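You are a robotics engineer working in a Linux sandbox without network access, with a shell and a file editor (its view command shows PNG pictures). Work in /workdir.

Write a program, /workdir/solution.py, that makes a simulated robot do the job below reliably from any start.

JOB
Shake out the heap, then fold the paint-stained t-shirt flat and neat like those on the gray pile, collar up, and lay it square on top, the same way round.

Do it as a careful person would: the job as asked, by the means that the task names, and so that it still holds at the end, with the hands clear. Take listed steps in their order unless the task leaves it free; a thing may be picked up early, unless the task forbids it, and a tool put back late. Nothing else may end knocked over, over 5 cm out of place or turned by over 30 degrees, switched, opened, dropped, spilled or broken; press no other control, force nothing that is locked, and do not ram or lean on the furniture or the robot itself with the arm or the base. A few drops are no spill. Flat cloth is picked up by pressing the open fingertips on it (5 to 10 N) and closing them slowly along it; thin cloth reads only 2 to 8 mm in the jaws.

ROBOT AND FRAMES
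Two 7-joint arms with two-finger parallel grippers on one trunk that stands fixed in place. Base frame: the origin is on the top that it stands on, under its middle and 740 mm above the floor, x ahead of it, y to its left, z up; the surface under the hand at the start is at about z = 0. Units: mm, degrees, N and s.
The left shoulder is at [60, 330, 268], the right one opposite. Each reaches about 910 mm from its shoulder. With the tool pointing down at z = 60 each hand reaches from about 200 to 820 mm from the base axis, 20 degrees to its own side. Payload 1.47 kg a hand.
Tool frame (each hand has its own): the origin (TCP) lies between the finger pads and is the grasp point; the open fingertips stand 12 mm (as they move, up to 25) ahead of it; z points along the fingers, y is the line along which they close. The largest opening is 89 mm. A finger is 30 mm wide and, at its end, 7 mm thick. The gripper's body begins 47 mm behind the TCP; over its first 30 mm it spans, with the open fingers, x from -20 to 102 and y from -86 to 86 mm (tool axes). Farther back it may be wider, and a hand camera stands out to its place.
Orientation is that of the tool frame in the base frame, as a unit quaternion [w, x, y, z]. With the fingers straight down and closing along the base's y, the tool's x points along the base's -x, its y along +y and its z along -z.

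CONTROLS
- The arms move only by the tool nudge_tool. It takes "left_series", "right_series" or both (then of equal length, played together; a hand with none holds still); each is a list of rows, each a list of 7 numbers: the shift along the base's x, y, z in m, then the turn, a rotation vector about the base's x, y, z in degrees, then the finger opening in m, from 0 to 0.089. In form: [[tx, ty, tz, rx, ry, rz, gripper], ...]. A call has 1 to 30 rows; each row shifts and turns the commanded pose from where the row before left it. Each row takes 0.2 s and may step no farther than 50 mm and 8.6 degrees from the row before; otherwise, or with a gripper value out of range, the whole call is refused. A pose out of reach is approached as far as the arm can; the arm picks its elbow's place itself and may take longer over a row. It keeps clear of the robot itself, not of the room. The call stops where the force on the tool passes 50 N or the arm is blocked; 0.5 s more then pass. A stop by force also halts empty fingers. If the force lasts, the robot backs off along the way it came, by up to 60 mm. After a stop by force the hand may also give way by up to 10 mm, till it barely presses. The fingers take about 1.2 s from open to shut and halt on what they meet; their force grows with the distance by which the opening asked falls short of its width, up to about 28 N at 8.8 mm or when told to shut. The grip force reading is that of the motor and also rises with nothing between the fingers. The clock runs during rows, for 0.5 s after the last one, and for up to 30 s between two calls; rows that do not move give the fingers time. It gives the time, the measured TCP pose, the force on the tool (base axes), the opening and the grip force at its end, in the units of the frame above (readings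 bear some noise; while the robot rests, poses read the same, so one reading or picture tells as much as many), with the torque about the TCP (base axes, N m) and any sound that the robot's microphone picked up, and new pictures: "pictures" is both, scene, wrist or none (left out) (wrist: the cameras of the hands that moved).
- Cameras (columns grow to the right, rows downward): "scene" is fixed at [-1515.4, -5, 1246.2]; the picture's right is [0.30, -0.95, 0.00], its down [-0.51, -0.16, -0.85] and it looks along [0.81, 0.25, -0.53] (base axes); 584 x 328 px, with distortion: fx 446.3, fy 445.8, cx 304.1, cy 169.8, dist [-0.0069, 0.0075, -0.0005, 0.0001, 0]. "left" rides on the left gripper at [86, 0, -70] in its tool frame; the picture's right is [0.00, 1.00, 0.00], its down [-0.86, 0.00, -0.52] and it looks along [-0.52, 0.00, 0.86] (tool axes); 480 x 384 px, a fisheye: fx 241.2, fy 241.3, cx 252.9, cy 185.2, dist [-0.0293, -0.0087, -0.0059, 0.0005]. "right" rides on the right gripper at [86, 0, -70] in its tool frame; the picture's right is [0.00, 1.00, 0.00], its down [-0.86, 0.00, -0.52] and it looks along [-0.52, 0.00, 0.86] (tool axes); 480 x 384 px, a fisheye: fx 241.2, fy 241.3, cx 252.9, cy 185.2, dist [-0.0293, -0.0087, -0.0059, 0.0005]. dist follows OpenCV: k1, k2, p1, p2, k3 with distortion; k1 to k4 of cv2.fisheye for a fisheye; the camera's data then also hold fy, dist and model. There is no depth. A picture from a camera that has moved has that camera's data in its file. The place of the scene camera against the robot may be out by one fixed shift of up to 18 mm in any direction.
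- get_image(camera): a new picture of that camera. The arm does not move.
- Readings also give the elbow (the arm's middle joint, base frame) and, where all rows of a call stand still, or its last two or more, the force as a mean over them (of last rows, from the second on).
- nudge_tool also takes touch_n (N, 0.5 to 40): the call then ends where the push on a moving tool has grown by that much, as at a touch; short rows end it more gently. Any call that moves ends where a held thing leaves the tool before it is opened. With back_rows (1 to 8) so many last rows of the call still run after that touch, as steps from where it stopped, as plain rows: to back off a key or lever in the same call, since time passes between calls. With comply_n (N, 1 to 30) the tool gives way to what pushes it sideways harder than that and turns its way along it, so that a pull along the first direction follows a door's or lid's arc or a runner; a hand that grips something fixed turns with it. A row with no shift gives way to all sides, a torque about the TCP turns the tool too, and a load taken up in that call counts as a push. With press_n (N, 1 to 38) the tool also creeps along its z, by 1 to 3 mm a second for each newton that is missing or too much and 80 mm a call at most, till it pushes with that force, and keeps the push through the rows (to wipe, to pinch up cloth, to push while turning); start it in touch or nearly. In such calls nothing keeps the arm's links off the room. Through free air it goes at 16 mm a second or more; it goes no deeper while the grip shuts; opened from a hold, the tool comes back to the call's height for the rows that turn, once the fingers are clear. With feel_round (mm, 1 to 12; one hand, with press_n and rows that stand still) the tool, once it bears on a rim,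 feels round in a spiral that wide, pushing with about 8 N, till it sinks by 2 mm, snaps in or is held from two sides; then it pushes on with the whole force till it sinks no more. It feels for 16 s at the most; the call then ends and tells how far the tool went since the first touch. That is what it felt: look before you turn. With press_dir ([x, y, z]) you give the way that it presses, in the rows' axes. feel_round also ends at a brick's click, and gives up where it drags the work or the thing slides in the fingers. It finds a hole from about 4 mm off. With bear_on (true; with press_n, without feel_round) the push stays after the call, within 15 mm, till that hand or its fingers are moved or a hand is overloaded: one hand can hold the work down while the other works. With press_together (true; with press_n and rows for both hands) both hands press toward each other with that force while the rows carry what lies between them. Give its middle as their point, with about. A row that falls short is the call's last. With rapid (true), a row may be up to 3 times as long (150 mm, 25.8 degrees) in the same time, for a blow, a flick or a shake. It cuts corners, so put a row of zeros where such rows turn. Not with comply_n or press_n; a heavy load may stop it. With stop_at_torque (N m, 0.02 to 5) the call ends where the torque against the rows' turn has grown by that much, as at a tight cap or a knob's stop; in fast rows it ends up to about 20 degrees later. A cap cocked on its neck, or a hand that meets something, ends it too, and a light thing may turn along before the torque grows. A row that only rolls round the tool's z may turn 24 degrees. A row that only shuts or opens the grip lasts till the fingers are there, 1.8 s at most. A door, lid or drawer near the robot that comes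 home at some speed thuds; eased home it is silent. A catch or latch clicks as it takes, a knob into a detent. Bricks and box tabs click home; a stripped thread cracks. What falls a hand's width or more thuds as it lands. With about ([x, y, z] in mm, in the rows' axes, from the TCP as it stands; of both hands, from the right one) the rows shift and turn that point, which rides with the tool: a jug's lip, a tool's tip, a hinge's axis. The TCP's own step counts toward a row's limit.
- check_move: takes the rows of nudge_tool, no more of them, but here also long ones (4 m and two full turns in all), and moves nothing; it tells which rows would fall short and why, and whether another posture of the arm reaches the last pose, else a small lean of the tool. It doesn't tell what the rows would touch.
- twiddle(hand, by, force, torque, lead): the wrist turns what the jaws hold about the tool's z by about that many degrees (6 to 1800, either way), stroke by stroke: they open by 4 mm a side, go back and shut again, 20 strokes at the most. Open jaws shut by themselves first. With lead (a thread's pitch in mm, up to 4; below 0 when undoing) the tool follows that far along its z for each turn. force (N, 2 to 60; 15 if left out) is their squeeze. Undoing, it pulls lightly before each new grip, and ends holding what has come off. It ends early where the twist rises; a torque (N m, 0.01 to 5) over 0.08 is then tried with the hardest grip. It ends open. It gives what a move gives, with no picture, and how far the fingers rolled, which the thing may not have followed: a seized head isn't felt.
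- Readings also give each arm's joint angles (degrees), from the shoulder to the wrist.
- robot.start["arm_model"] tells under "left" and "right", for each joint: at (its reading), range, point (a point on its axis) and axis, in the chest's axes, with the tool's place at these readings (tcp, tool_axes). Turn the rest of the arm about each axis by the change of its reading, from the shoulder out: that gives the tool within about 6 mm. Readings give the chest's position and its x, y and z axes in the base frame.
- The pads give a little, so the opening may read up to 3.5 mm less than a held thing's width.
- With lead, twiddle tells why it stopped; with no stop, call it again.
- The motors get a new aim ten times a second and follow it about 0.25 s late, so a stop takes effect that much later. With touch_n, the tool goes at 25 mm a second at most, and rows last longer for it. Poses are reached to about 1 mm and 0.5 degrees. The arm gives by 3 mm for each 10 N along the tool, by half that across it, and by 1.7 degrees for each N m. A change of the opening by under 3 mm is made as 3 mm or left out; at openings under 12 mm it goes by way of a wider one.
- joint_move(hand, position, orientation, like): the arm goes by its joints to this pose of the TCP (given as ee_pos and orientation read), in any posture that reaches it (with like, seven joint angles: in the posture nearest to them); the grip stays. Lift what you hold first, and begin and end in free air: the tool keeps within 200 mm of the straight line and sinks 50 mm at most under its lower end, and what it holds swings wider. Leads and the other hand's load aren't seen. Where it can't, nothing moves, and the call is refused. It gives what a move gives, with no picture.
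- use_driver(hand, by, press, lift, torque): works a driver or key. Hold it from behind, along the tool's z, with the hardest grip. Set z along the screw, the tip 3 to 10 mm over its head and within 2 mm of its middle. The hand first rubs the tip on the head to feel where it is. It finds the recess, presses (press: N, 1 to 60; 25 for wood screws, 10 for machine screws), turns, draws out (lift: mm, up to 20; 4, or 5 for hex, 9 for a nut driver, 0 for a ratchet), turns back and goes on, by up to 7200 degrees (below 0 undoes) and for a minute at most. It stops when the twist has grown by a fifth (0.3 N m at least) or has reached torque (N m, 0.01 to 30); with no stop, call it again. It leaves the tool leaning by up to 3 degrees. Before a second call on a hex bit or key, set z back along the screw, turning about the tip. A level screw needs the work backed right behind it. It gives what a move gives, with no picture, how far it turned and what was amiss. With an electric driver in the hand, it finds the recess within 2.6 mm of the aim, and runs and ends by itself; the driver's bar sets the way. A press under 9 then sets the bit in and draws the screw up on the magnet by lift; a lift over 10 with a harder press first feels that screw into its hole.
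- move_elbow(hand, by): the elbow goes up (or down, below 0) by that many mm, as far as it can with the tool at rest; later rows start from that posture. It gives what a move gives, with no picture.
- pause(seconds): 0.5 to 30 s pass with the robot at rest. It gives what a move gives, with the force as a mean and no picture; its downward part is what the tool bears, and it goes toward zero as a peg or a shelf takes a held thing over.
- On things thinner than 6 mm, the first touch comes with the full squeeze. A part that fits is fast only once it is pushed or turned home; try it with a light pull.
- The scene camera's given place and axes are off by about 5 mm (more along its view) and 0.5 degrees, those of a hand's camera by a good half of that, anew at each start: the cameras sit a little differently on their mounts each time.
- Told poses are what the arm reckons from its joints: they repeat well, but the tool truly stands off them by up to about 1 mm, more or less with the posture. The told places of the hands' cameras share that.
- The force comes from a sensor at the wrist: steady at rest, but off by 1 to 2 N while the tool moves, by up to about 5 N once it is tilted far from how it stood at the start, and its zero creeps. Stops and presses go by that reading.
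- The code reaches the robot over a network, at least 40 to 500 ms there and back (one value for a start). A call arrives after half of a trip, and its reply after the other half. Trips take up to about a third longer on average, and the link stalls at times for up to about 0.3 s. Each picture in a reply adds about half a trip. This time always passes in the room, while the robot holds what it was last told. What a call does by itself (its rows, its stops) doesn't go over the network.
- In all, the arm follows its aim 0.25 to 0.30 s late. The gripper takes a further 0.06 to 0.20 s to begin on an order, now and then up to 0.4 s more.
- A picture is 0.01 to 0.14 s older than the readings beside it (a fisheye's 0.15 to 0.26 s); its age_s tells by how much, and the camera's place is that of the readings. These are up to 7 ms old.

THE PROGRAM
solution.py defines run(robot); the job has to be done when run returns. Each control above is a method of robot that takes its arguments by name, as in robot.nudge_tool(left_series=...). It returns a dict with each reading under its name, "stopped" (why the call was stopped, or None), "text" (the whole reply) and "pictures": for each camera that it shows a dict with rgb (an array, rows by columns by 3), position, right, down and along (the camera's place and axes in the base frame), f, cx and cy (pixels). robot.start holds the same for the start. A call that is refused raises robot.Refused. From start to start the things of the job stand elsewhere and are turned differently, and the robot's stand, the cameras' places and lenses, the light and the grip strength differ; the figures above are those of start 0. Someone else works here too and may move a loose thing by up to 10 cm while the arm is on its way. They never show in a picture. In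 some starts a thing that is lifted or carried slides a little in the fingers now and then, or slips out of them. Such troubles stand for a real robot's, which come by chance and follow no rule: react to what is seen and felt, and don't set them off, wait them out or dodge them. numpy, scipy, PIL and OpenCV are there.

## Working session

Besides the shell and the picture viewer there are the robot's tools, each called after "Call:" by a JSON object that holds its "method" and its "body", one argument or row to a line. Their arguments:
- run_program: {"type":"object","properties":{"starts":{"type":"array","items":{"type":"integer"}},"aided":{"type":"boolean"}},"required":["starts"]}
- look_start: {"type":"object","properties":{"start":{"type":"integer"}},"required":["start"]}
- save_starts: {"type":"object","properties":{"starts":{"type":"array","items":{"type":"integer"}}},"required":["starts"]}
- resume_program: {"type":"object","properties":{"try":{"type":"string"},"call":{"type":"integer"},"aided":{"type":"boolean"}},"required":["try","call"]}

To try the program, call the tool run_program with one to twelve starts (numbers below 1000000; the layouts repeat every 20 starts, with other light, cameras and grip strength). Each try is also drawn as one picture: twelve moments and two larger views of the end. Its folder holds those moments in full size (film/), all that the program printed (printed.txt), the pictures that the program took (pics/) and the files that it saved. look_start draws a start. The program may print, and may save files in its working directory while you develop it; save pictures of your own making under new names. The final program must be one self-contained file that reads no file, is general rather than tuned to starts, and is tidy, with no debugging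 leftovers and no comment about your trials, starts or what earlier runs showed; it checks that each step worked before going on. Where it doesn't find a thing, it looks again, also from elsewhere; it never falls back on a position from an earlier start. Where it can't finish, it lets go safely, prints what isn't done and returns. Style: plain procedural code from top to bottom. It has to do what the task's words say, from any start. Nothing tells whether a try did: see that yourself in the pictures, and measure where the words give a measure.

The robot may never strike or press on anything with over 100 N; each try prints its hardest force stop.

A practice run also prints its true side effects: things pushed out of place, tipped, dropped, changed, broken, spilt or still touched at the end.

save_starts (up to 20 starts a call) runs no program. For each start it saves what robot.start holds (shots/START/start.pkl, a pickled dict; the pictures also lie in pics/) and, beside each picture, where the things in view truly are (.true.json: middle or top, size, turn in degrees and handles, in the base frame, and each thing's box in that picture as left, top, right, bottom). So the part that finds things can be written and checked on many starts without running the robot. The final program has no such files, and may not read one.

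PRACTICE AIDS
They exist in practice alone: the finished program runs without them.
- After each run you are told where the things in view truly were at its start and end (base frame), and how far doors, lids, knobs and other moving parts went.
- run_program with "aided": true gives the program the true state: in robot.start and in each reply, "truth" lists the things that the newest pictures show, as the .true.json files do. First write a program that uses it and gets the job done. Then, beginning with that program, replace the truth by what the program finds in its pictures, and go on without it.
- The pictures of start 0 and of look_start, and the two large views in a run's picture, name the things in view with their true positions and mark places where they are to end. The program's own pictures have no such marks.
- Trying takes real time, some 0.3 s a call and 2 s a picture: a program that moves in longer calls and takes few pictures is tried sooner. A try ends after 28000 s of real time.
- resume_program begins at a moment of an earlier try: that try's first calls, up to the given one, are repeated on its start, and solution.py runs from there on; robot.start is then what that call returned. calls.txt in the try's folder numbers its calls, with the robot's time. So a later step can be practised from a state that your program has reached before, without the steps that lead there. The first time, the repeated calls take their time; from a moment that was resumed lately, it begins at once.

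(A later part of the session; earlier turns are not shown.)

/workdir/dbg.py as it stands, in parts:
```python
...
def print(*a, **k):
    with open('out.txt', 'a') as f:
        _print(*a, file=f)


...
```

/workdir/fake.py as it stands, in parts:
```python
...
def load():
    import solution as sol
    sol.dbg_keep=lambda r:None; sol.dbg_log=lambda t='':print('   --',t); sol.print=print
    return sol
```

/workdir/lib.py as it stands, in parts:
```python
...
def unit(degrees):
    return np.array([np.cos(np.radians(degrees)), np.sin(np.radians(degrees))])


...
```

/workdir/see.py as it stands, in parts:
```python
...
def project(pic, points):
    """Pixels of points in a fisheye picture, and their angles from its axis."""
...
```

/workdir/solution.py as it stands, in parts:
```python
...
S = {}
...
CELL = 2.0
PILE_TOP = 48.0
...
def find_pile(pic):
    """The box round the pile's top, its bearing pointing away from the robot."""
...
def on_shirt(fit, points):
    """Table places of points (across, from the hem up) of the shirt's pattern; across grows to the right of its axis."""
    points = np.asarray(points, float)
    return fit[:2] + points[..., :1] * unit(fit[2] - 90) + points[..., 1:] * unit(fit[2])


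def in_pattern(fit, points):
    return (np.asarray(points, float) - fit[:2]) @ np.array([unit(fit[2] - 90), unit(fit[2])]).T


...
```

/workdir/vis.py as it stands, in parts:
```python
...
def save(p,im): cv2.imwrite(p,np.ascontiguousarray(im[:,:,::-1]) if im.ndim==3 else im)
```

View /workdir/v/m.png

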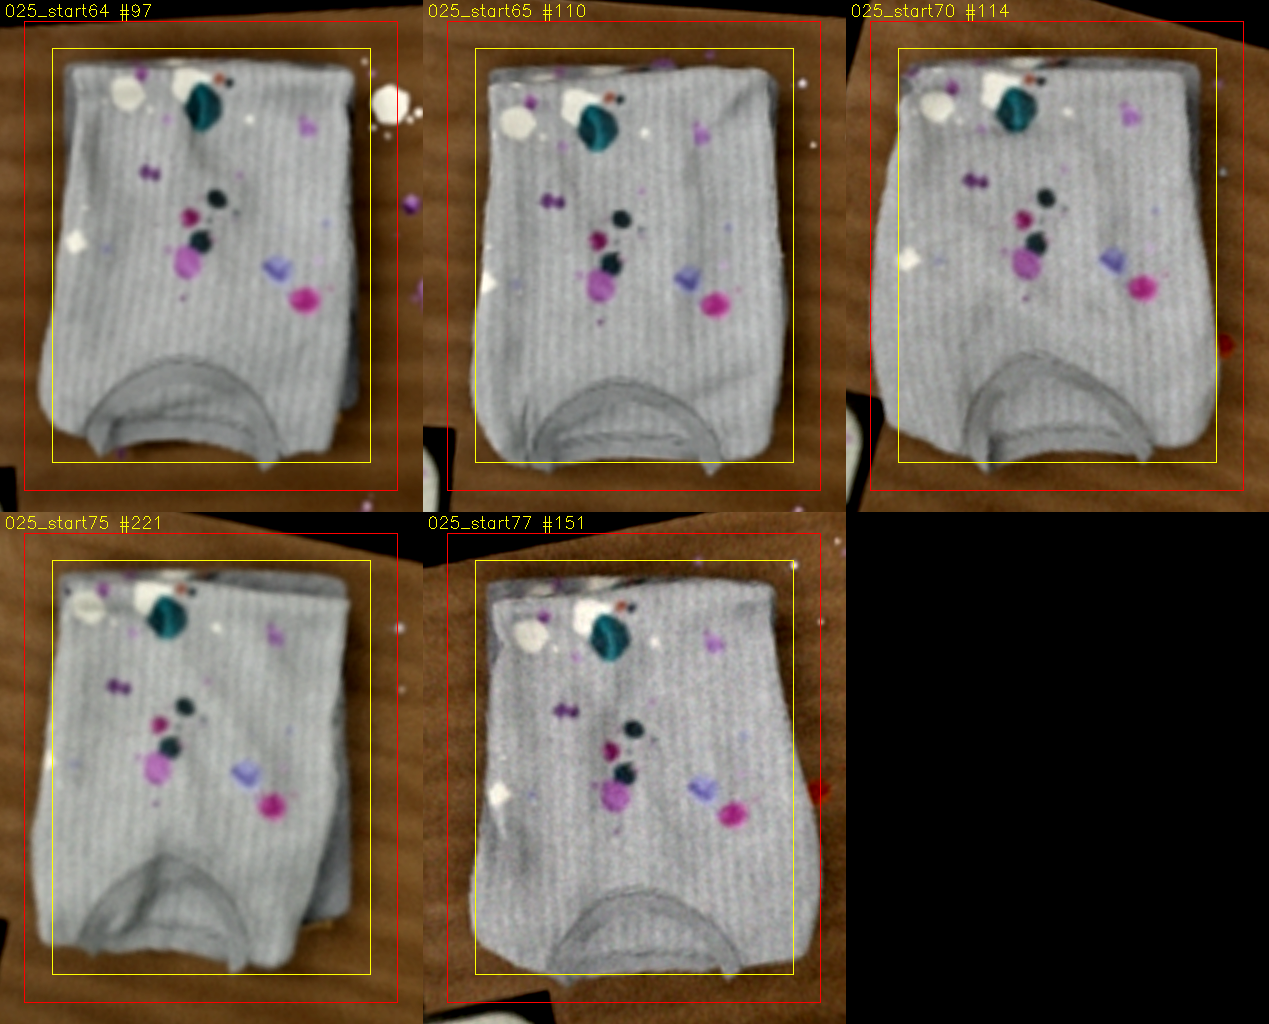

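```bash
cd /workdir && grep -h "short\|half\|^waist\|^hanging\|^down" runs/025_start{64,65,70,75,77}/out.txt | cut -c1-170; python sm.py runs/025_start74 runs/025_start62 | cut -c1-700 | head -40
```

```text
   half 78.0
waist #89 t=209.9 wall=3810 | l [511, -93, -3] w=7.6 ff=15 F=[-6.3, 17.5, 15.0] | r [355, -103, -3] w=7.3 ff=20 F=[5.4, -19.6, 26.3]
   short 0.0
hanging #91 t=217.3 wall=3972 | l [261, 507, 418] w=7.3 ff=15 F=[-0.7, -1.3, -0.3] | r [253, 351, 418] w=6.4 ff=18 F=[0.0, 1.1, -0.7]
down #93 t=222.6 wall=4086 | l [587, 491, 72] w=7.3 ff=15 F=[-1.0, -0.9, 0.0] | r [579, 335, 72] w=6.4 ff=18 F=[-1.1, 0.7, 2.8]
   half 92.0
waist #102 t=228.4 wall=4120 | l [528, -98, -3] w=7.7 ff=12 F=[-0.6, 0.5, 11.7] | r [344, -112, -3] w=7.2 ff=25 F=[0.4, 0.2, 15.1]
   short 0.0
hanging #104 t=236.0 wall=4278 | l [227, 537, 418] w=7.2 ff=10 F=[0.3, -1.1, -0.4] | r [241, 354, 418] w=7.2 ff=25 F=[-1.0, -1.3, -2.5]
down #106 t=240.7 wall=4384 | l [553, 563, 72] w=7.2 ff=10 F=[-0.3, -1.5, 0.0] | r [567, 380, 72] w=7.2 ff=25 F=[-3.7, -1.7, -0.2]
   half 92.0
waist #104 t=215.7 wall=3969 | l [528, -97, -3] w=8.0 ff=17 F=[0.3, -0.7, 10.2] | r [344, -107, -3] w=7.2 ff=17 F=[-1.0, 1.1, 18.2]
   short 62.0
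hanging #106 t=224.1 wall=4223 | l [230, 524, 418] w=6.8 ff=15 F=[0.2, -1.3, -0.3] | r [282, 348, 418] w=6.5 ff=16 F=[-0.5, 1.0, -0.8]
down #108 t=228.3 wall=4319 | l [484, 600, 72] w=7.2 ff=15 F=[-0.8, -1.4, 0.6] | r [536, 423, 72] w=6.5 ff=16 F=[-1.5, 1.0, 1.7]
   half 85.0
waist #211 t=434.0 wall=7937 | l [533, -102, -3] w=6.8 ff=23 F=[0.2, 1.1, 9.5] | r [363, -116, -3] w=7.2 ff=24 F=[-0.8, -0.3, 17.8]
   short 28.0
hanging #213 t=441.5 wall=8129 | l [238, 514, 418] w=6.4 ff=22 F=[0.4, -0.5, 0.1] | r [271, 347, 418] w=6.0 ff=21 F=[-0.5, 1.3, -1.1]
down #215 t=446.4 wall=8262 | l [531, 572, 72] w=6.4 ff=22 F=[-0.5, -1.1, 0.4] | r [564, 406, 72] w=6.0 ff=21 F=[-1.5, 1.4, 2.3]
   half 92.0
waist #143 t=303.6 wall=5216 | l [529, -87, -3] w=6.5 ff=18 F=[0.3, 0.1, 9.5] | r [346, -104, -3] w=7.5 ff=18 F=[0.5, 0.6, 15.4]
   short 0.0
hanging #145 t=311.6 wall=5514 | l [269, 628, 418] w=6.5 ff=17 F=[0.6, -0.6, -1.1] | r [235, 447, 418] w=6.8 ff=17 F=[0.4, 0.0, 0.1]
down #147 t=316.0 wall=5696 | l [590, 567, 72] w=6.5 ff=17 F=[-0.5, -0.7, -0.5] | r [556, 387, 72] w=6.8 ff=17 F=[-2.3, -0.4, 3.5]
===== runs/025_start74
p#10@15:l8.7 p#17@38:r4.7 D504 p#26@57:l4.7 G659(1.8) rb40/150 Tl p#39@82:l4.0 G483(2.1) HELD [ 328. -456. 92.] 3104.0 6624.0 rb89/389 
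  FLAT [ 324. -449. 92.] 7016.0 stains 876.0  hem top 25.0 638.0 p#55@118:l5.3/r3.1 G639(1.6) rb117/194 
  FLAT [ 392. -381. 101.] 10304.0 stains 0.0  hem top 18.0 655.0 p#71@154:l4.3/r4.0 G649(1.7) rb83/89 
  FLAT [ 236. -409. 88.] 2896.0 stains 704.0  hem top 5.0 660.0 p#87@183:l4.0/r5.3 G660(1.5) 
  STRIP [ 501. -407. 100.] [-0, -65, -64, -68, -55, -58, -81, -110, -140, -143, -140, -137, -135, -130, -121] [118, nan, 125, 122, 125, 126, 126, 127, 120, 121, 121, 122, 123, 126, 127] 242.5 [58, 53, 17, 7, 9] [693, 689, 690, 690, 693] 2184 p#105@216:l6.8/r1.9 G628(1.7) rb117/156 
  FLAT [ 293. -430. 98.] 17688.0 stains 120.0  
 !!A step failed: the shirt does not lie flat
 p#129@254:l3.1 p#136@280:r5.9 D456 p#144@302:l7.1 G594(2.5) rb142/30 Tl p#156@330:l4.0 G410(1.6) rb29/516 Tl p#175@360:l4.0 G558(1.6) rb0/0 Tl 
 !!A step failed: no cloth within reach of the left hand
 p#202@406:l7.8 p#209@432:r5.9 TIGHT TIGHT 
 !!A step failed: stopped in row 3 (right hand): the arm was blocked (upper arm on something outside); the comman
 TIGHT 
 !!A step failed: stopped in row 2 (right hand): the arm was blocked (upper arm on something outside); the comman
 TIGHT 
 !!A step failed: stopped in row 2 (right hand): the arm was blocked (upper arm on something outside); the comman
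 TIGHT 
 !!A step failed: stopped in row 2 (right hand): the arm was blocked (upper arm on something outside); the comman
 TIGHT 
 !!A step failed: stopped in row 2 (right hand): the arm was blocked (upper arm on something outside); the comman
 TIGHT TIGHT 
 !!A step failed: stopped in row 2 (right hand): the arm was blocked (upper arm on something outside); the comman
 TIGHT 
 !!A step failed: stopped in row 2 (right hand): the arm was blocked (upper arm on something outside); the comman
 TIGHT 
 !!A step failed: stopped in row 2 (right hand): the arm was blocked (upper arm on something outside); the comman
 
 !!Not done: the shirt is not folded neatly on the pile.

===== runs/025_start62
p#11@14:l7.6 p#18@35:r4.6 D576 p#26@58:l4.2 G714(1.7) rb45/149 Tl p#39@85:l4.9 G519(1.7) HELD [ 305. -445. 87.] 0.0 2932.0 rb87/519 
  FLAT [ 309. -442. 87.] 48.0 stains 1152.0  hem top 2.0 651.4017857142857 p#55@113:l3.4/r4.2 G654(1.5) 
 !!A step failed: stopped in row 13 (left hand): the force on the tool passed its limit at 50 N (the readings are
 p#80@151:l1.9 p#87@173:r4.2 D588 p#95@193:l6.5 G704(2.6) rb133/420 Tl p#108@216:l4.6 G682(2.8) rb177/309 Tr p#123@241:r4.6 G732(1.2) rb50/33 Tl p#136@264:l4.6 G483(2.0) HELD [ 279. -492. 86.] 3460.0 11280.0 rb90/500 
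  FLAT [ 295. -500. 87.] 12364.0 stains 0.0  hem top 79.0 647.0 p#153@295:l4.2/r6.1 G566(2.1) rb99/200 
  FLAT [ 369. -442. 98.] 252.0 stains 1152.0  hem top -2.0 651.4017857142857 
 !!A step failed: stopped in row 11 (left hand): the force on the tool passed its limit at 50 N (the readings are
 p#183@339:l6.1 p#190@360:r7.2 D472 p#198@381:l6.1 G626(2.6) rb142/90 Tl p#212@409:l5.7 G569(1.6) rb177/76 Tr p#226@433:r0.0 p#230@447:r2.7 G739(0.7) rb45/44 Tl p#243@470:l4.6
```

```bash
cd /workdir && cat mm.py sc.py; ls runs/025_start74/d*.png | head -40; ls runs/025_start62/d*.png
```

```text
"""python mm.py run:call:n ... : the next n maps from that call on"""
import sys,glob,os,cv2,numpy as np
ims=[]
for a in sys.argv[1:]:
    d,c,n=a.split(':'); F=[f for f in sorted(glob.glob('runs/%s/d*.png'%d)) if int(os.path.basename(f)[1:4])>=int(c)][:int(n)]
    for f in F:
        im=cv2.imread(f); cv2.putText(im,d[4:]+' '+os.path.basename(f),(2,314),0,0.5,(0,255,255),1); ims.append(im)
while len(ims)%2: ims.append(ims[0]*0)
cv2.imwrite('v/m.png',np.vstack([np.hstack(ims[i:i+2]) for i in range(0,len(ims),2)]))
"""python sc.py run:call ... : scene pictures of those calls"""
import sys,json,glob,os,cv2,numpy as np
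ims=[]
for a in sys.argv[1:]:
    d,c=a.split(':'); d='runs/'+d; c=int(c); log=[json.loads(l) for l in open(d+'/log.jsonl')]
    ent=[e['call'] for e in log if e['call']>0 and e['shots']==['scene']]; F=[f for f in sorted(glob.glob(d+'/pics/*scene.png')) if not os.path.basename(f).startswith('000')]
    if len(F)>len(ent)+1: F=F[len(F)-len(ent):]
    im=cv2.resize(cv2.imread(F[ent.index(c)]),(640,360)); cv2.putText(im,a,(4,16),0,0.55,(0,255,255),1); ims.append(im)
while len(ims)%2: ims.append(ims[0]*0)
cv2.imwrite('v/m.png',np.vstack([np.hstack(ims[i:i+2]) for i in range(0,len(ims),2)]))
runs/025_start74/d008_tip.png
runs/025_start74/d015_tip.png
runs/025_start74/d023_drawn.png
runs/025_start74/d024_tip.png
runs/025_start74/d035_laid.png
runs/025_start74/d037_tip.png
runs/025_start74/d049_held.png
runs/025_start74/d053_flat.png
runs/025_start74/d069_flat.png
runs/025_start74/d085_flat.png
runs/025_start74/d103_strip.png
runs/025_start74/d116_flat.png
runs/025_start74/d127_tip.png
runs/025_start74/d134_tip.png
runs/025_start74/d141_drawn.png
runs/025_start74/d142_tip.png
runs/025_start74/d152_laid.png
runs/025_start74/d154_tip.png
runs/025_start74/d165_laid.png
runs/025_start74/d173_tip.png
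runs/025_start74/d186_laid.png
runs/025_start74/d200_tip.png
runs/025_start74/d207_tip.png
runs/025_start62/d009_tip.png
runs/025_start62/d016_tip.png
runs/025_start62/d023_drawn.png
runs/025_start62/d024_tip.png
runs/025_start62/d035_laid.png
runs/025_start62/d037_tip.png
runs/025_start62/d049_held.png
runs/025_start62/d053_flat.png
runs/025_start62/d078_tip.png
runs/025_start62/d085_tip.png
runs/025_start62/d092_drawn.png
runs/025_start62/d093_tip.png
runs/025_start62/d104_laid.png
runs/025_start62/d106_tip.png
runs/025_start62/d119_laid.png
runs/025_start62/d121_tip.png
runs/025_start62/d132_laid.png
runs/025_start62/d134_tip.png
runs/025_start62/d147_held.png
runs/025_start62/d151_flat.png
runs/025_start62/d165_flat.png
runs/025_start62/d181_tip.png
runs/025_start62/d188_tip.png
runs/025_start62/d195_drawn.png
runs/025_start62/d196_tip.png
runs/025_start62/d208_laid.png
runs/025_start62/d210_tip.png
runs/025_start62/d221_laid.png
runs/025_start62/d223_tip.png
runs/025_start62/d228_tip.png
runs/025_start62/d239_laid.png
runs/025_start62/d241_tip.png
```

```bash
cd /workdir && python mm.py 025_start74:49:6 025_start62:53:1 025_start62:165:1; cp v/m.png v/m1.png; python - <<'E'
import json
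for d in ('025_start74','025_start62'):
  print(d,[json.loads(l)['call'] for l in open('runs/%s/log.jsonl'%d) if json.loads(l)['shots']==['scene']])
E
```

```text
025_start74 [32, 46, 65, 81, 97, 112, 117, 149, 162, 183, 189, 214, 232, 249, 266, 283, 300, 317, 334]
025_start62 [32, 46, 63, 67, 101, 116, 129, 143, 161, 167, 205, 218, 236]
```

View /workdir/v/m1.png

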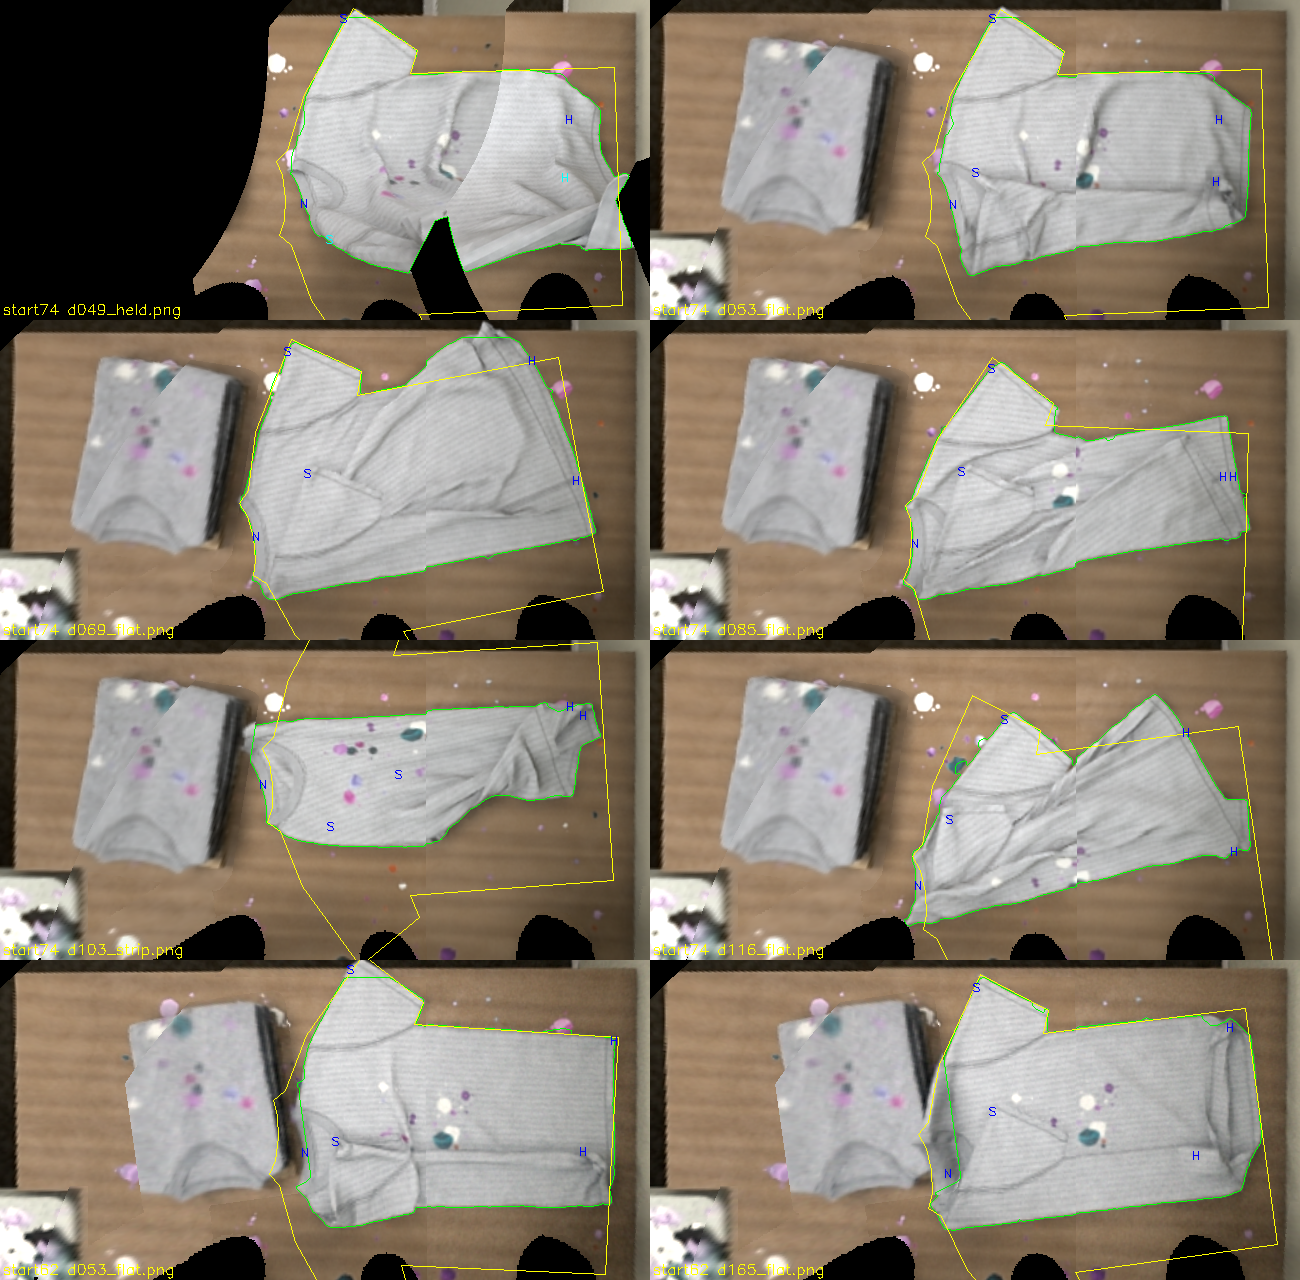

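```bash
cd /workdir && python - <<'E'
import json,glob,re,numpy as np
for d in sorted(glob.glob('runs/02[345]_*')):
    P=[];H=[]
    for l in open(d+'/log.jsonl'):
        r=json.loads(l)
        f=[t for t in r.get('truth',[]) if 'folded' in t['name']]
        if f: P.append(max(f,key=lambda t:t['centre'][2])['centre'][:2])
        f=[t for t in r.get('truth',[]) if 'paint' in t['name']]
        if f and r['call']<12 and r['shots']: H.append([int(v) for v in f[0]['centre'][:2]])
    m=re.findall(r't=([\d.]+) wall=(\d+)',open(d+'/out.txt').read())[-1]
    print(d[5:],np.ptp(P,axis=0) if P else None,H[0],H[-1],m,round(float(m[1])/float(m[0]),1))
E
```

```text
023_start20 [0. 0.] [230, 40] [230, 40] ('238.1', '5687') 23.9
023_start21 [0. 0.] [230, 40] [230, 40] ('269.4', '5075') 18.8
023_start22 [0. 0.] [230, 40] [230, 40] ('211.8', '5004') 23.6
023_start23 [0. 0.] [230, 40] [230, 40] ('218.7', '5207') 23.8
023_start27 [0. 0.] [230, 40] [230, 40] ('238.9', '5675') 23.8
023_start28 [0. 0.] [230, 40] [230, 40] ('279.1', '5596') 20.1
023_start29 [0. 0.] [230, 40] [230, 40] ('271.7', '5478') 20.2
023_start30 [0. 0.] [230, 40] [230, 40] ('271.8', '5674') 20.9
023_start31 [0. 0.] [230, 40] [230, 40] ('263.7', '5636') 21.4
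023_start32 [0. 0.] [230, 40] [230, 40] ('233.9', '5423') 23.2
023_start33 [0. 0.] [230, 40] [230, 40] ('237.5', '5312') 22.4
023_start39 [0. 0.] [230, 40] [230, 40] ('269.5', '5539') 20.6
024_start40 [0. 0.] [230, 40] [230, 40] ('102.3', '1544') 15.1
024_start42 [0. 0.] [230, 40] [230, 40] ('93.0', '1590') 17.1
024_start44 [0. 0.] [230, 40] [230, 40] ('87.9', '1589') 18.1
024_start46 [0. 0.] [230, 40] [230, 40] ('70.2', '1360') 19.4
024_start50 [0. 0.] [230, 40] [230, 40] ('91.6', '1591') 17.4
024_start53 [0. 0.] [230, 40] [230, 40] ('90.0', '1557') 17.3
024_start56 [0. 0.] [230, 40] [230, 40] ('80.9', '1499') 18.5
024_start59 [0. 0.] [230, 40] [230, 40] ('65.9', '1280') 19.4
025_start62 [1. 1.] [230, 40] [230, 40] ('470.2', '8331') 17.7
025_start64 [0. 0.] [230, 40] [230, 40] ('229.7', '4135') 18.0
025_start65 [0. 0.] [230, 40] [230, 40] ('482.1', '8361') 17.3
025_start66 [0. 0.] [230, 40] [230, 40] ('470.1', '8335') 17.7
025_start67 [0. 0.] [230, 40] [230, 40] ('453.0', '8399') 18.5
025_start70 [0. 2.] [230, 40] [230, 40] ('431.6', '8165') 18.9
025_start73 [0. 0.] [230, 40] [230, 40] ('422.9', '8394') 19.8
025_start74 [1. 1.] [230, 40] [230, 40] ('612.6', '8363') 13.7
025_start75 [1. 0.] [230, 40] [230, 40] ('455.8', '8386') 18.4
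025_start76 [0. 0.] [230, 40] [230, 40] ('451.0', '8360') 18.5
025_start77 [0. 0.] [230, 40] [230, 40] ('469.4', '8377') 17.8
025_start78 [0. 0.] [230, 40] [230, 40] ('454.6', '7996') 17.6
```

```bash
cd /workdir && python rd.py runs/025_start{66,67,73,76,78} | cut -c1-200
```

```text
===== runs/025_start66
#32 gap 642  l(5.6) S1:18,H2:32          r(3.9) S2:7                 low H1(y444,d280) N(y343,d101) | rb0/0 Tleft643 FAIL no cloth within reach of the l
#72 gap 679  l(5.9) N:96                 r(3.1) H2:27                low S1(y380,d337) H1(y234,d327) | rb45/10 Tleft680
#85 gap 417  l(4.8) H1:20                r(3.1) H2:31                low N(y209,d637) S1(y22,d548) | rb16/41
#109 gap 696  l(3.1) N:7                  r(2.8) H2:28                low H1(y103,d336) S2(y643,d297) | rb120/47 Tleft696
#122 gap 388  l(3.6) H1:15                r(2.8) H2:30                low N(y185,d615) S1(y66,d496) | rb14/93 Tleft388
#142 gap 684  l(4.5) S2:112               r(2.8) H2:29                low S1(y349,d380) H1(y181,d242) | FAIL the shirt does not open out
#179 gap 669  l(4.5) S1:20                r(2.8) S2:15                low H1(y149,d510) H2(y597,d489) | rb1/202 Tright669
#195 gap 719  l(4.5) S1:19                r(3.9) H1:14                low S2(y231,d441) N(y579,d313) | rb50/12 Tleft719
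===== runs/025_start67
#30 gap 634  l(6.9) H2:28                r(4.5) S2:16                low S1(y572,d322) H1(y412,d316) | rb148/116 Tleft634
#43 gap 564  l(4.5) S1:104               r(4.5) S2:17                low H2(y504,d561) H1(y58,d521) | rb179/307 Tright564
#56 gap 688  l(3.9) S1:104               r(3.9) H1:26                low S2(y263,d374) H2(y234,d372) | rb51/26 Tleft688
#69 gap 439  l(4.5) H2:12                r(3.9) H1:24                low N(y175,d628) S1(y430,d533) | HELD16000.0 10596.0 rb16/337 Tright440
#88 gap 752  l(3.9) H2:9                 r(4.5) S2:5                 low S1(y441,d449) H1(y421,d309) | FAIL the shirt does not open out
#134 gap 606  l(6.3) H2:20,S1:25          r(4.5) S2:19                low H1(y441,d245) N(y279,d107) | rb0/0 Tleft606 FAIL no cloth within reach of the l
#184 gap 653  l(3.9) H2:16                r(7.2) S2:87                low H1(y538,d107) N(y109,d94) | rb126/29 Tleft653
#197 gap 478  l(3.9) S1:7                 r(6.9) S2:91                low H1(y32,d565) H2(y461,d524) | HELD14848.0 15296.0 rb20/397 Tright478
===== runs/025_start73
#41 gap 654  l(5.8) N:34,S1:46           r(6.4) H1:19                low H2(y285,d327) S2(y417,d266) | rb0/0 Tleft655 FAIL no cloth within reach of the l
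#81 gap 651  l(3.8) H1:4                 r(6.4) S1:64                low H2(y435,d347) N(y125,d100) | rb0/0 Tleft652
#94 gap 524  l(3.8) H2:3                 r(6.4) S1:64                low S2(y132,d472) H1(y528,d437) | rb93/56 Tleft524
#107 gap 599  l(2.9) H1:74                r(6.1) S1:62                low S2(y372,d347) H2(y342,d345) | rb0/0 Tleft600
#121 gap 508  l(3.5) S2:18                r(6.1) S1:54                low H1(y413,d511) H2(y153,d430) | rb4/268 Tright508
#140 gap 680  l(3.5) S2:17                r(5.8) H2:30                low S1(y221,d491) N(y532,d303) | FAIL the shirt does not open out
#178 gap 687  l(4.8) H1:28                r(3.5) S1:11                low S2(y536,d408) N(y180,d327) | rb143/250 Tleft687
===== runs/025_start76
#35 gap 645  l(4.3) S1:4,H2:35           r(5.1) S2:10                low H1(y401,d336) N(y341,d130) | rb88/72 Tleft646
#46 gap 448  l(3.9) H1:23                r(4.7) S2:9                 low S1(y368,d387) N(y202,d314) | rb0/0 Tleft448 FAIL no cloth within reach of the l
#95 gap 679  l(5.9) H1:25                r(7.0) S1:112               low S2(y377,d333) H2(y463,d321) | rb0/0 Tleft680
#108 gap 507  l(5.1) S2:13                r(6.6) S1:117               low H2(y49,d588) H1(y499,d526) | HELD12244.0 12692.0 rb25/848 Tleft507
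#125 gap 700  l(3.5) H1:38                r(6.6) N:106,S1:114         low S2(y307,d374) H2(y471,d322) | rb0/0 Tleft700
#141 gap 521  l(3.5) S2:13                r(6.6) S1:107,N:128         low H1(y428,d531) H2(y155,d475) | HELD18000.0 18228.0 rb7/432 Tright521
#157 gap 724  l(3.5) S2:14                r(5.5) H2:31                low S1(y225,d486) N(y539,d307) | FAIL the shirt does not open out
#194 gap 586  l(6.6) S2:51,N:128          r(5.9) H2:30                low H1(y216,d386) S1(y217,d324) | rb45/27 Tleft587
===== runs/025_start78
#58 gap 728  l(5.1) S1:7                 r(4.5) H1:10                low S2(y226,d479) N(y568,d334) | rb41/33 Tleft728
#74 gap 512  l(3.8) S2:8                 r(4.5) H1:10                low S1(y314,d639) H2(y-25,d359) | HELD1296.0 15452.0 FOLDED rb90/245
#158 gap 696  l(3.5) H2:8                 r(6.1) S2:16                low S1(y465,d479) N(y114,d335) | rb138/439 Tleft697
#171 gap 657  l(3.5) S1:22                r(5.1) S2:16                low H2(y542,d513) H1(y95,d509) | rb179/334 Tright658
#186 gap 740  l(3.5) S1:19                r(3.5) H1:6                 low S2(y203,d409) H2(y297,d332) | rb50/65 Tleft741
#201 gap 432  l(4.8) S2:17                r(3.5) H1:8                 low S1(y297,d647) H2(y103,d428) | HELD8876.0 12592.0 rb91/334 Tleft432
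#220 gap 719  l(3.8) S1:3                 r(3.5) H1:9                 low S2(y145,d381) H2(y286,d325) | FAIL the shirt does not open out
```

```bash
cd /workdir && python - <<'E'
import json,glob,re,numpy as np
for d in sorted(glob.glob('runs/02[235]_*')+glob.glob('runs/02[01]_*')):
    try: txt=open(d+'/out.txt').read()
    except: continue
    log=[json.loads(l) for l in open(d+'/log.jsonl')]
    for m in re.finditer(r'^hanging #(\d+)',txt,re.M):
        c=int(m[1]); e=log[c]; L,R=np.array(e['pose']['left'][:3]),np.array(e['pose']['right'][:3])
        mid=(L+R)/2; a=(L-R)/np.linalg.norm(L-R); f=np.array([a[1],-a[0],0])
        print(d,'gap',round(np.linalg.norm(L-R)),'measured z',e['left_ee_pos'][2],e['right_ee_pos'][2])
        for k in range(c,min(c+10,len(log))):
            t=[x for x in log[k].get('truth',[]) if 'paint' in x['name']]
            if t and log[k]['shots']:
                P=np.array(t[0]['own_corners']+[t[0]['neck']])-mid
                print('   ',k,log[k]['shots'],' '.join('%s(%d,%d,%d)'%(n,p@f,p@a,p[2]) for n,p in zip(['H','H','S','S','N'],P)))
E
python sc.py 025_start64:92 025_start65:105 025_start70:107 025_start75:214 025_start77:146
```

```text
runs/020_start5 gap 150 measured z 431.6 426.9
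    15 ['scene'] H(28,-48,-314) H(44,113,-340) S(-4,75,-291) S(20,-15,-215) N(-60,-25,-295)
    17 ['scene'] H(37,-58,-358) H(46,112,-358) S(14,81,-359) S(53,-40,-337) N(-55,-14,-398)
    19 ['scene'] H(55,-58,-333) H(67,120,-355) S(52,99,-359) S(105,-35,-328) N(2,-16,-346)
    22 ['scene'] H(54,-58,-335) H(66,120,-356) S(52,99,-359) S(104,-35,-328) N(3,-16,-346)
    23 ['left'] H(54,-58,-335) H(66,120,-356) S(52,99,-359) S(104,-35,-328) N(3,-16,-346)
runs/021_start5 gap 212 measured z 432.8 428.6
    15 ['scene'] H(27,-82,-306) H(15,86,-315) S(-1,4,-237) S(-19,-24,-209) N(-17,-37,-296)
    17 ['scene'] H(35,-87,-359) H(26,96,-358) S(59,14,-342) S(49,-23,-346) N(-9,-37,-358)
    19 ['scene'] H(67,-97,-338) H(39,88,-358) S(91,15,-337) S(102,-17,-336) N(21,-46,-358)
    22 ['scene'] H(67,-97,-339) H(39,88,-358) S(91,15,-337) S(102,-17,-336) N(21,-46,-358)
    23 ['left'] H(67,-97,-339) H(39,88,-358) S(91,15,-337) S(102,-17,-336) N(21,-46,-358)
runs/022_start5 gap 184 measured z 442.1 436.9
    37 ['scene'] H(-5,-65,-298) H(26,74,-306) S(-19,-63,-225) S(6,20,-227) N(-44,-14,-315)
    39 ['scene'] H(-4,-71,-374) H(22,78,-368) S(-23,-58,-359) S(5,24,-360) N(-18,-1,-416)
    41 ['scene'] H(68,-68,-366) H(88,75,-360) S(94,-54,-333) S(108,26,-357) N(14,-9,-368)
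    44 ['scene'] H(69,-68,-367) H(88,75,-361) S(93,-54,-333) S(108,26,-358) N(14,-9,-368)
    45 ['left'] H(69,-68,-367) H(88,75,-361) S(93,-54,-333) S(108,26,-358) N(14,-9,-368)
runs/023_start28 gap 204 measured z 442.9 433.0
    99 ['scene'] H(-8,-95,-275) H(6,91,-309) S(-30,11,-265) S(-2,-21,-229) N(-66,-29,-310)
    103 ['scene'] H(72,-94,-358) H(62,124,-368) S(82,38,-359) S(112,-8,-364) N(7,0,-368)
    104 ['left'] H(72,-94,-358) H(62,124,-368) S(82,38,-359) S(112,-8,-364) N(7,0,-368)
runs/023_start30 gap 196 measured z 442.6 438.4
    98 ['scene'] H(20,-57,-296) H(8,74,-298) S(-14,-8,-259) S(10,3,-231) N(-40,-17,-324)
    104 ['scene'] H(51,-50,-366) H(102,89,-349) S(74,10,-362) S(105,8,-365) N(9,7,-368)
    105 ['left'] H(51,-50,-366) H(102,89,-349) S(74,10,-362) S(105,8,-365) N(9,7,-368)
runs/025_start64 gap 156 measured z 443.5 436.5
    92 ['scene'] H(15,-19,-292) H(0,61,-307) S(-19,-29,-231) S(27,-12,-233) N(-42,8,-319)
    96 ['scene'] H(80,-30,-368) H(49,65,-356) S(97,-27,-338) S(121,-12,-344) N(16,22,-368)
    97 ['left'] H(80,-30,-368) H(49,65,-356) S(97,-27,-338) S(121,-12,-344) N(16,22,-368)
runs/025_start65 gap 184 measured z 443.0 437.9
    105 ['scene'] H(-10,-70,-281) H(11,94,-307) S(-24,-33,-258) S(30,-29,-221) N(-62,-13,-317)
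    109 ['scene'] H(61,-84,-364) H(53,114,-368) S(72,-20,-360) S(110,-26,-357) N(6,0,-369)
    110 ['left'] H(61,-84,-364) H(53,114,-368) S(72,-20,-360) S(110,-26,-357) N(6,0,-369)
runs/025_start70 gap 184 measured z 442.3 437.3
    107 ['scene'] H(4,-54,-294) H(15,79,-297) S(-26,13,-288) S(3,-10,-240) N(-49,-27,-320)
    113 ['scene'] H(37,-49,-366) H(82,108,-351) S(42,53,-368) S(98,3,-356) N(5,8,-368)
    114 ['left'] H(37,-49,-366) H(82,108,-351) S(42,53,-368) S(98,3,-356) N(5,8,-368)
runs/025_start75 gap 170 measured z 443.4 437.5
    214 ['scene'] H(1,-45,-294) H(28,56,-304) S(-30,-52,-236) S(31,0,-201) N(-61,-17,-308)
    220 ['scene'] H(81,-25,-361) H(87,75,-366) S(79,-26,-345) S(132,12,-362) N(14,31,-368)
    221 ['left'] H(81,-25,-361) H(87,75,-366) S(79,-26,-345) S(132,12,-362) N(14,31,-368)
runs/025_start77 gap 184 measured z 442.9 431.5
    146 ['scene'] H(-15,-84,-273) H(21,78,-306) S(8,-4,-256) S(28,2,-254) N(2,-14,-319)
    150 ['scene'] H(66,-106,-357) H(72,73,-357) S(67,3,-356) S(80,3,-355) N(5,-16,-372)
    151 ['left'] H(66,-106,-357) H(72,73,-357) S(67,3,-356) S(80,3,-355) N(5,-16,-372)
```

```bash
cd /workdir && cat > pv3.py <<'E'
import sys, glob, json, os, numpy as np, cv2, vis, solution as sol
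def rect(f, box, z):
    p=vis.load(f); A,B=np.meshgrid(np.arange(230,-230,-1.2),np.arange(190,-190,-1.2),indexing='ij')
    P=box[:2]+A[...,None]*sol.unit(box[2])+B[...,None]*sol.unit(box[2]+90)
    u,v,_=sol.project(p,np.dstack([P,np.full_like(A,z)]))
    return cv2.remap(p['rgb'],u.astype(np.float32),v.astype(np.float32),cv2.INTER_CUBIC).astype(np.float32)
rows=[]
for d in sys.argv[1:]:
    st=int(d.split('start')[-1].split('_')[0])
    T=json.load(open('shots/%d/pics/000_scene.true.json'%(st%20)))['things']; t=max((t for t in T if 'folded' in t['name']),key=lambda t:t['centre'][2])
    box=np.array([*t['centre'][:2],t['yaw']-90])
    log=[json.loads(l) for l in open(d+'/log.jsonl')]
    files=sorted(f for f in glob.glob(d+'/pics/*.png') if not os.path.basename(f).startswith('000_') and 'scene' not in f)
    ent=[e for e in log if e['call']>0 and e['shots'] and e['shots']!=['scene']]
    if len(files)>len(ent)+1: files=files[len(files)-len(ent):]
    calls=[e['call'] for e in ent]
    for g in sorted(glob.glob(d+'/d*_end.png')):
        k=calls.index(int(os.path.basename(g)[1:4]))
        a,b=rect(files[k-1],box,58),rect(files[k],box,58)
        r=np.log(cv2.GaussianBlur(b,(0,0),1)+4)-np.log(cv2.GaussianBlur(a,(0,0),1)+4)
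        rows.append(np.vstack([a,b,np.clip(128+400*r,0,255)]).astype(np.uint8))
vis.save('v/m.png',np.hstack(rows))
E
python pv3.py runs/025_start{64,65,70,75,77}
```

```text
(no output)
```

View /workdir/v/m.png

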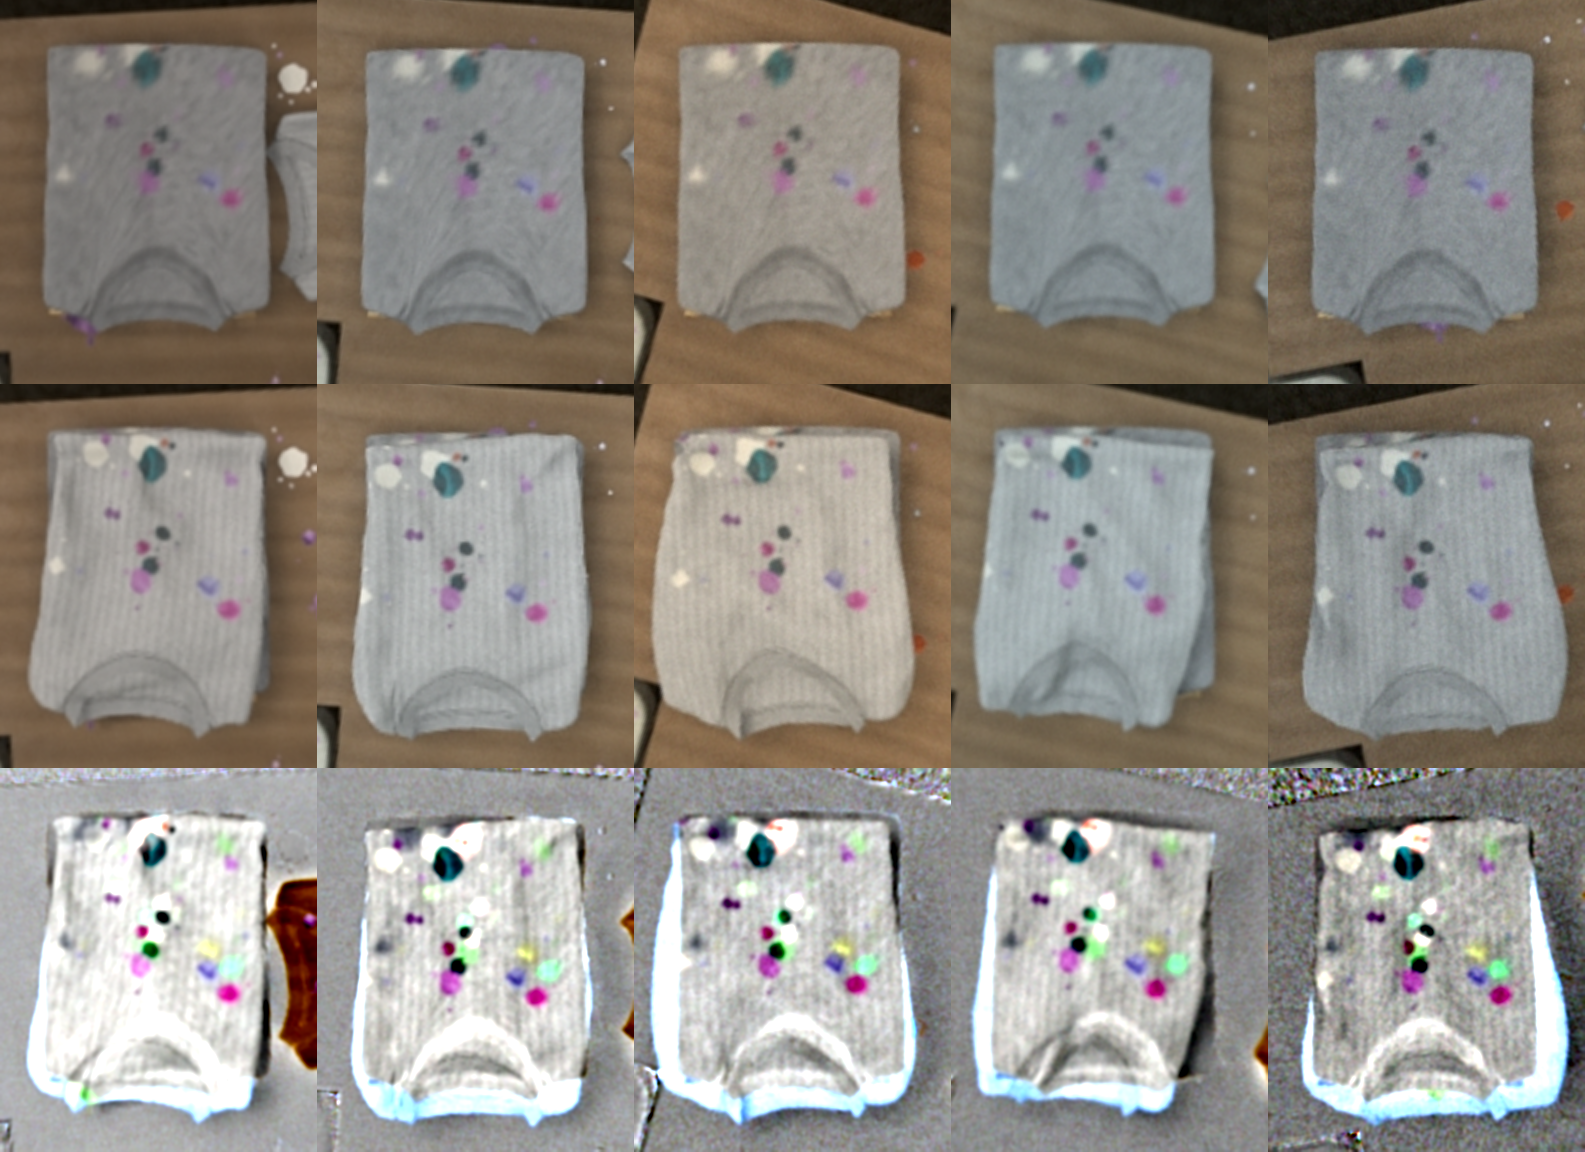

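```bash
cd /workdir && cat > pv4.py <<'E'
import sys, glob, json, os, numpy as np, cv2, vis, solution as sol
from solution import *
def pile_view(pic, z):
    """The picture as a map in the pile's own frame: rows run toward the robot, columns to the right."""
    across, along = np.meshgrid(np.arange(-220, 221, CELL), np.arange(260, -261, -CELL))
    points = on_shirt(S['pile'][:3], np.dstack([across, along]))
    u, v, _ = project(pic, np.dstack([points, np.full_like(along, z)]))
    return cv2.remap(pic['rgb'].astype(np.float32), u.astype(np.float32), v.astype(np.float32), cv2.INTER_LINEAR)
def collar_offset(before, after, s):
    maps=[]
    for pic,z in ((before,PILE_TOP),(after,PILE_TOP+10)):
        tone=np.log(pile_view(pic,z).sum(2)+12)
        maps.append(np.clip(cv2.GaussianBlur(tone,(0,0),1.5)-cv2.GaussianBlur(tone,(0,0),s),-0.05,0.05))
    T=maps[0][165:228,62:159]
    _,score,_,c=cv2.minMaxLoc(cv2.matchTemplate(maps[1][135:258,32:189],T,cv2.TM_CCOEFF_NORMED))
    return (np.array(c)-30)*[CELL,-CELL],score,maps
rows=[]
for d in sys.argv[1:]:
    st=int(d.split('start')[-1].split('_')[0])
    log=[json.loads(l) for l in open(d+'/log.jsonl')]
    files=sorted(f for f in glob.glob(d+'/pics/*.png') if not os.path.basename(f).startswith('000_') and 'scene' not in f)
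    ent=[e for e in log if e['call']>0 and e['shots'] and e['shots']!=['scene']]
    if len(files)>len(ent)+1: files=files[len(files)-len(ent):]
    calls=[e['call'] for e in ent]
    for g in sorted(glob.glob(d+'/d*_end.png')):
        k=calls.index(int(os.path.basename(g)[1:4]))
        a,b=vis.load(files[k-1]),vis.load(files[k])
        a['robot']=np.zeros(a['rgb'].shape[:2],np.uint8); a['robot'][312:]=1
        S['pile']=find_pile(a)
        T=json.load(open('shots/%d/pics/000_scene.true.json'%(st%20)))['things']; t=max((t for t in T if 'folded' in t['name']),key=lambda t:t['centre'][2])
        print(d,np.round(S['pile']),'true centre in seen frame',np.round(in_pattern(S['pile'][:3],t['centre'][:2])),[ (collar_offset(a,b,s)[0].tolist(),round(collar_offset(a,b,s)[1],2)) for s in (5,8,14)])
        m=collar_offset(a,b,8)[2]; cv2.rectangle(m[0],(62,165),(159,228),0.05,1)
        rows.append(np.clip(128+2400*np.vstack(m),0,255).astype(np.uint8))
cv2.imwrite('v/m.png',np.hstack(rows))
E
python pv4.py runs/025_start{64,65,70,75,77} runs/023_start{28,30}
```

```text
AttributeError: 'NoneType' object has no attribute 'rint'

The above exception was the direct cause of the following exception:

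Traceback (most recent call last):
  File "/workdir/pv4.py", line 31, in <module>
    print(d,np.round(S['pile']),'true centre in seen frame',np.round(in_pattern(S['pile'][:3],t['centre'][:2])),[ (collar_offset(a,b,s)[0].tolist(),round(collar_offset(a,b,s)[1],2)) for s in (5,8,14)])
            ~~~~~~~~^^^^^^^^^^^
TypeError: loop of ufunc does not support argument 0 of type NoneType which has no callable rint method
```

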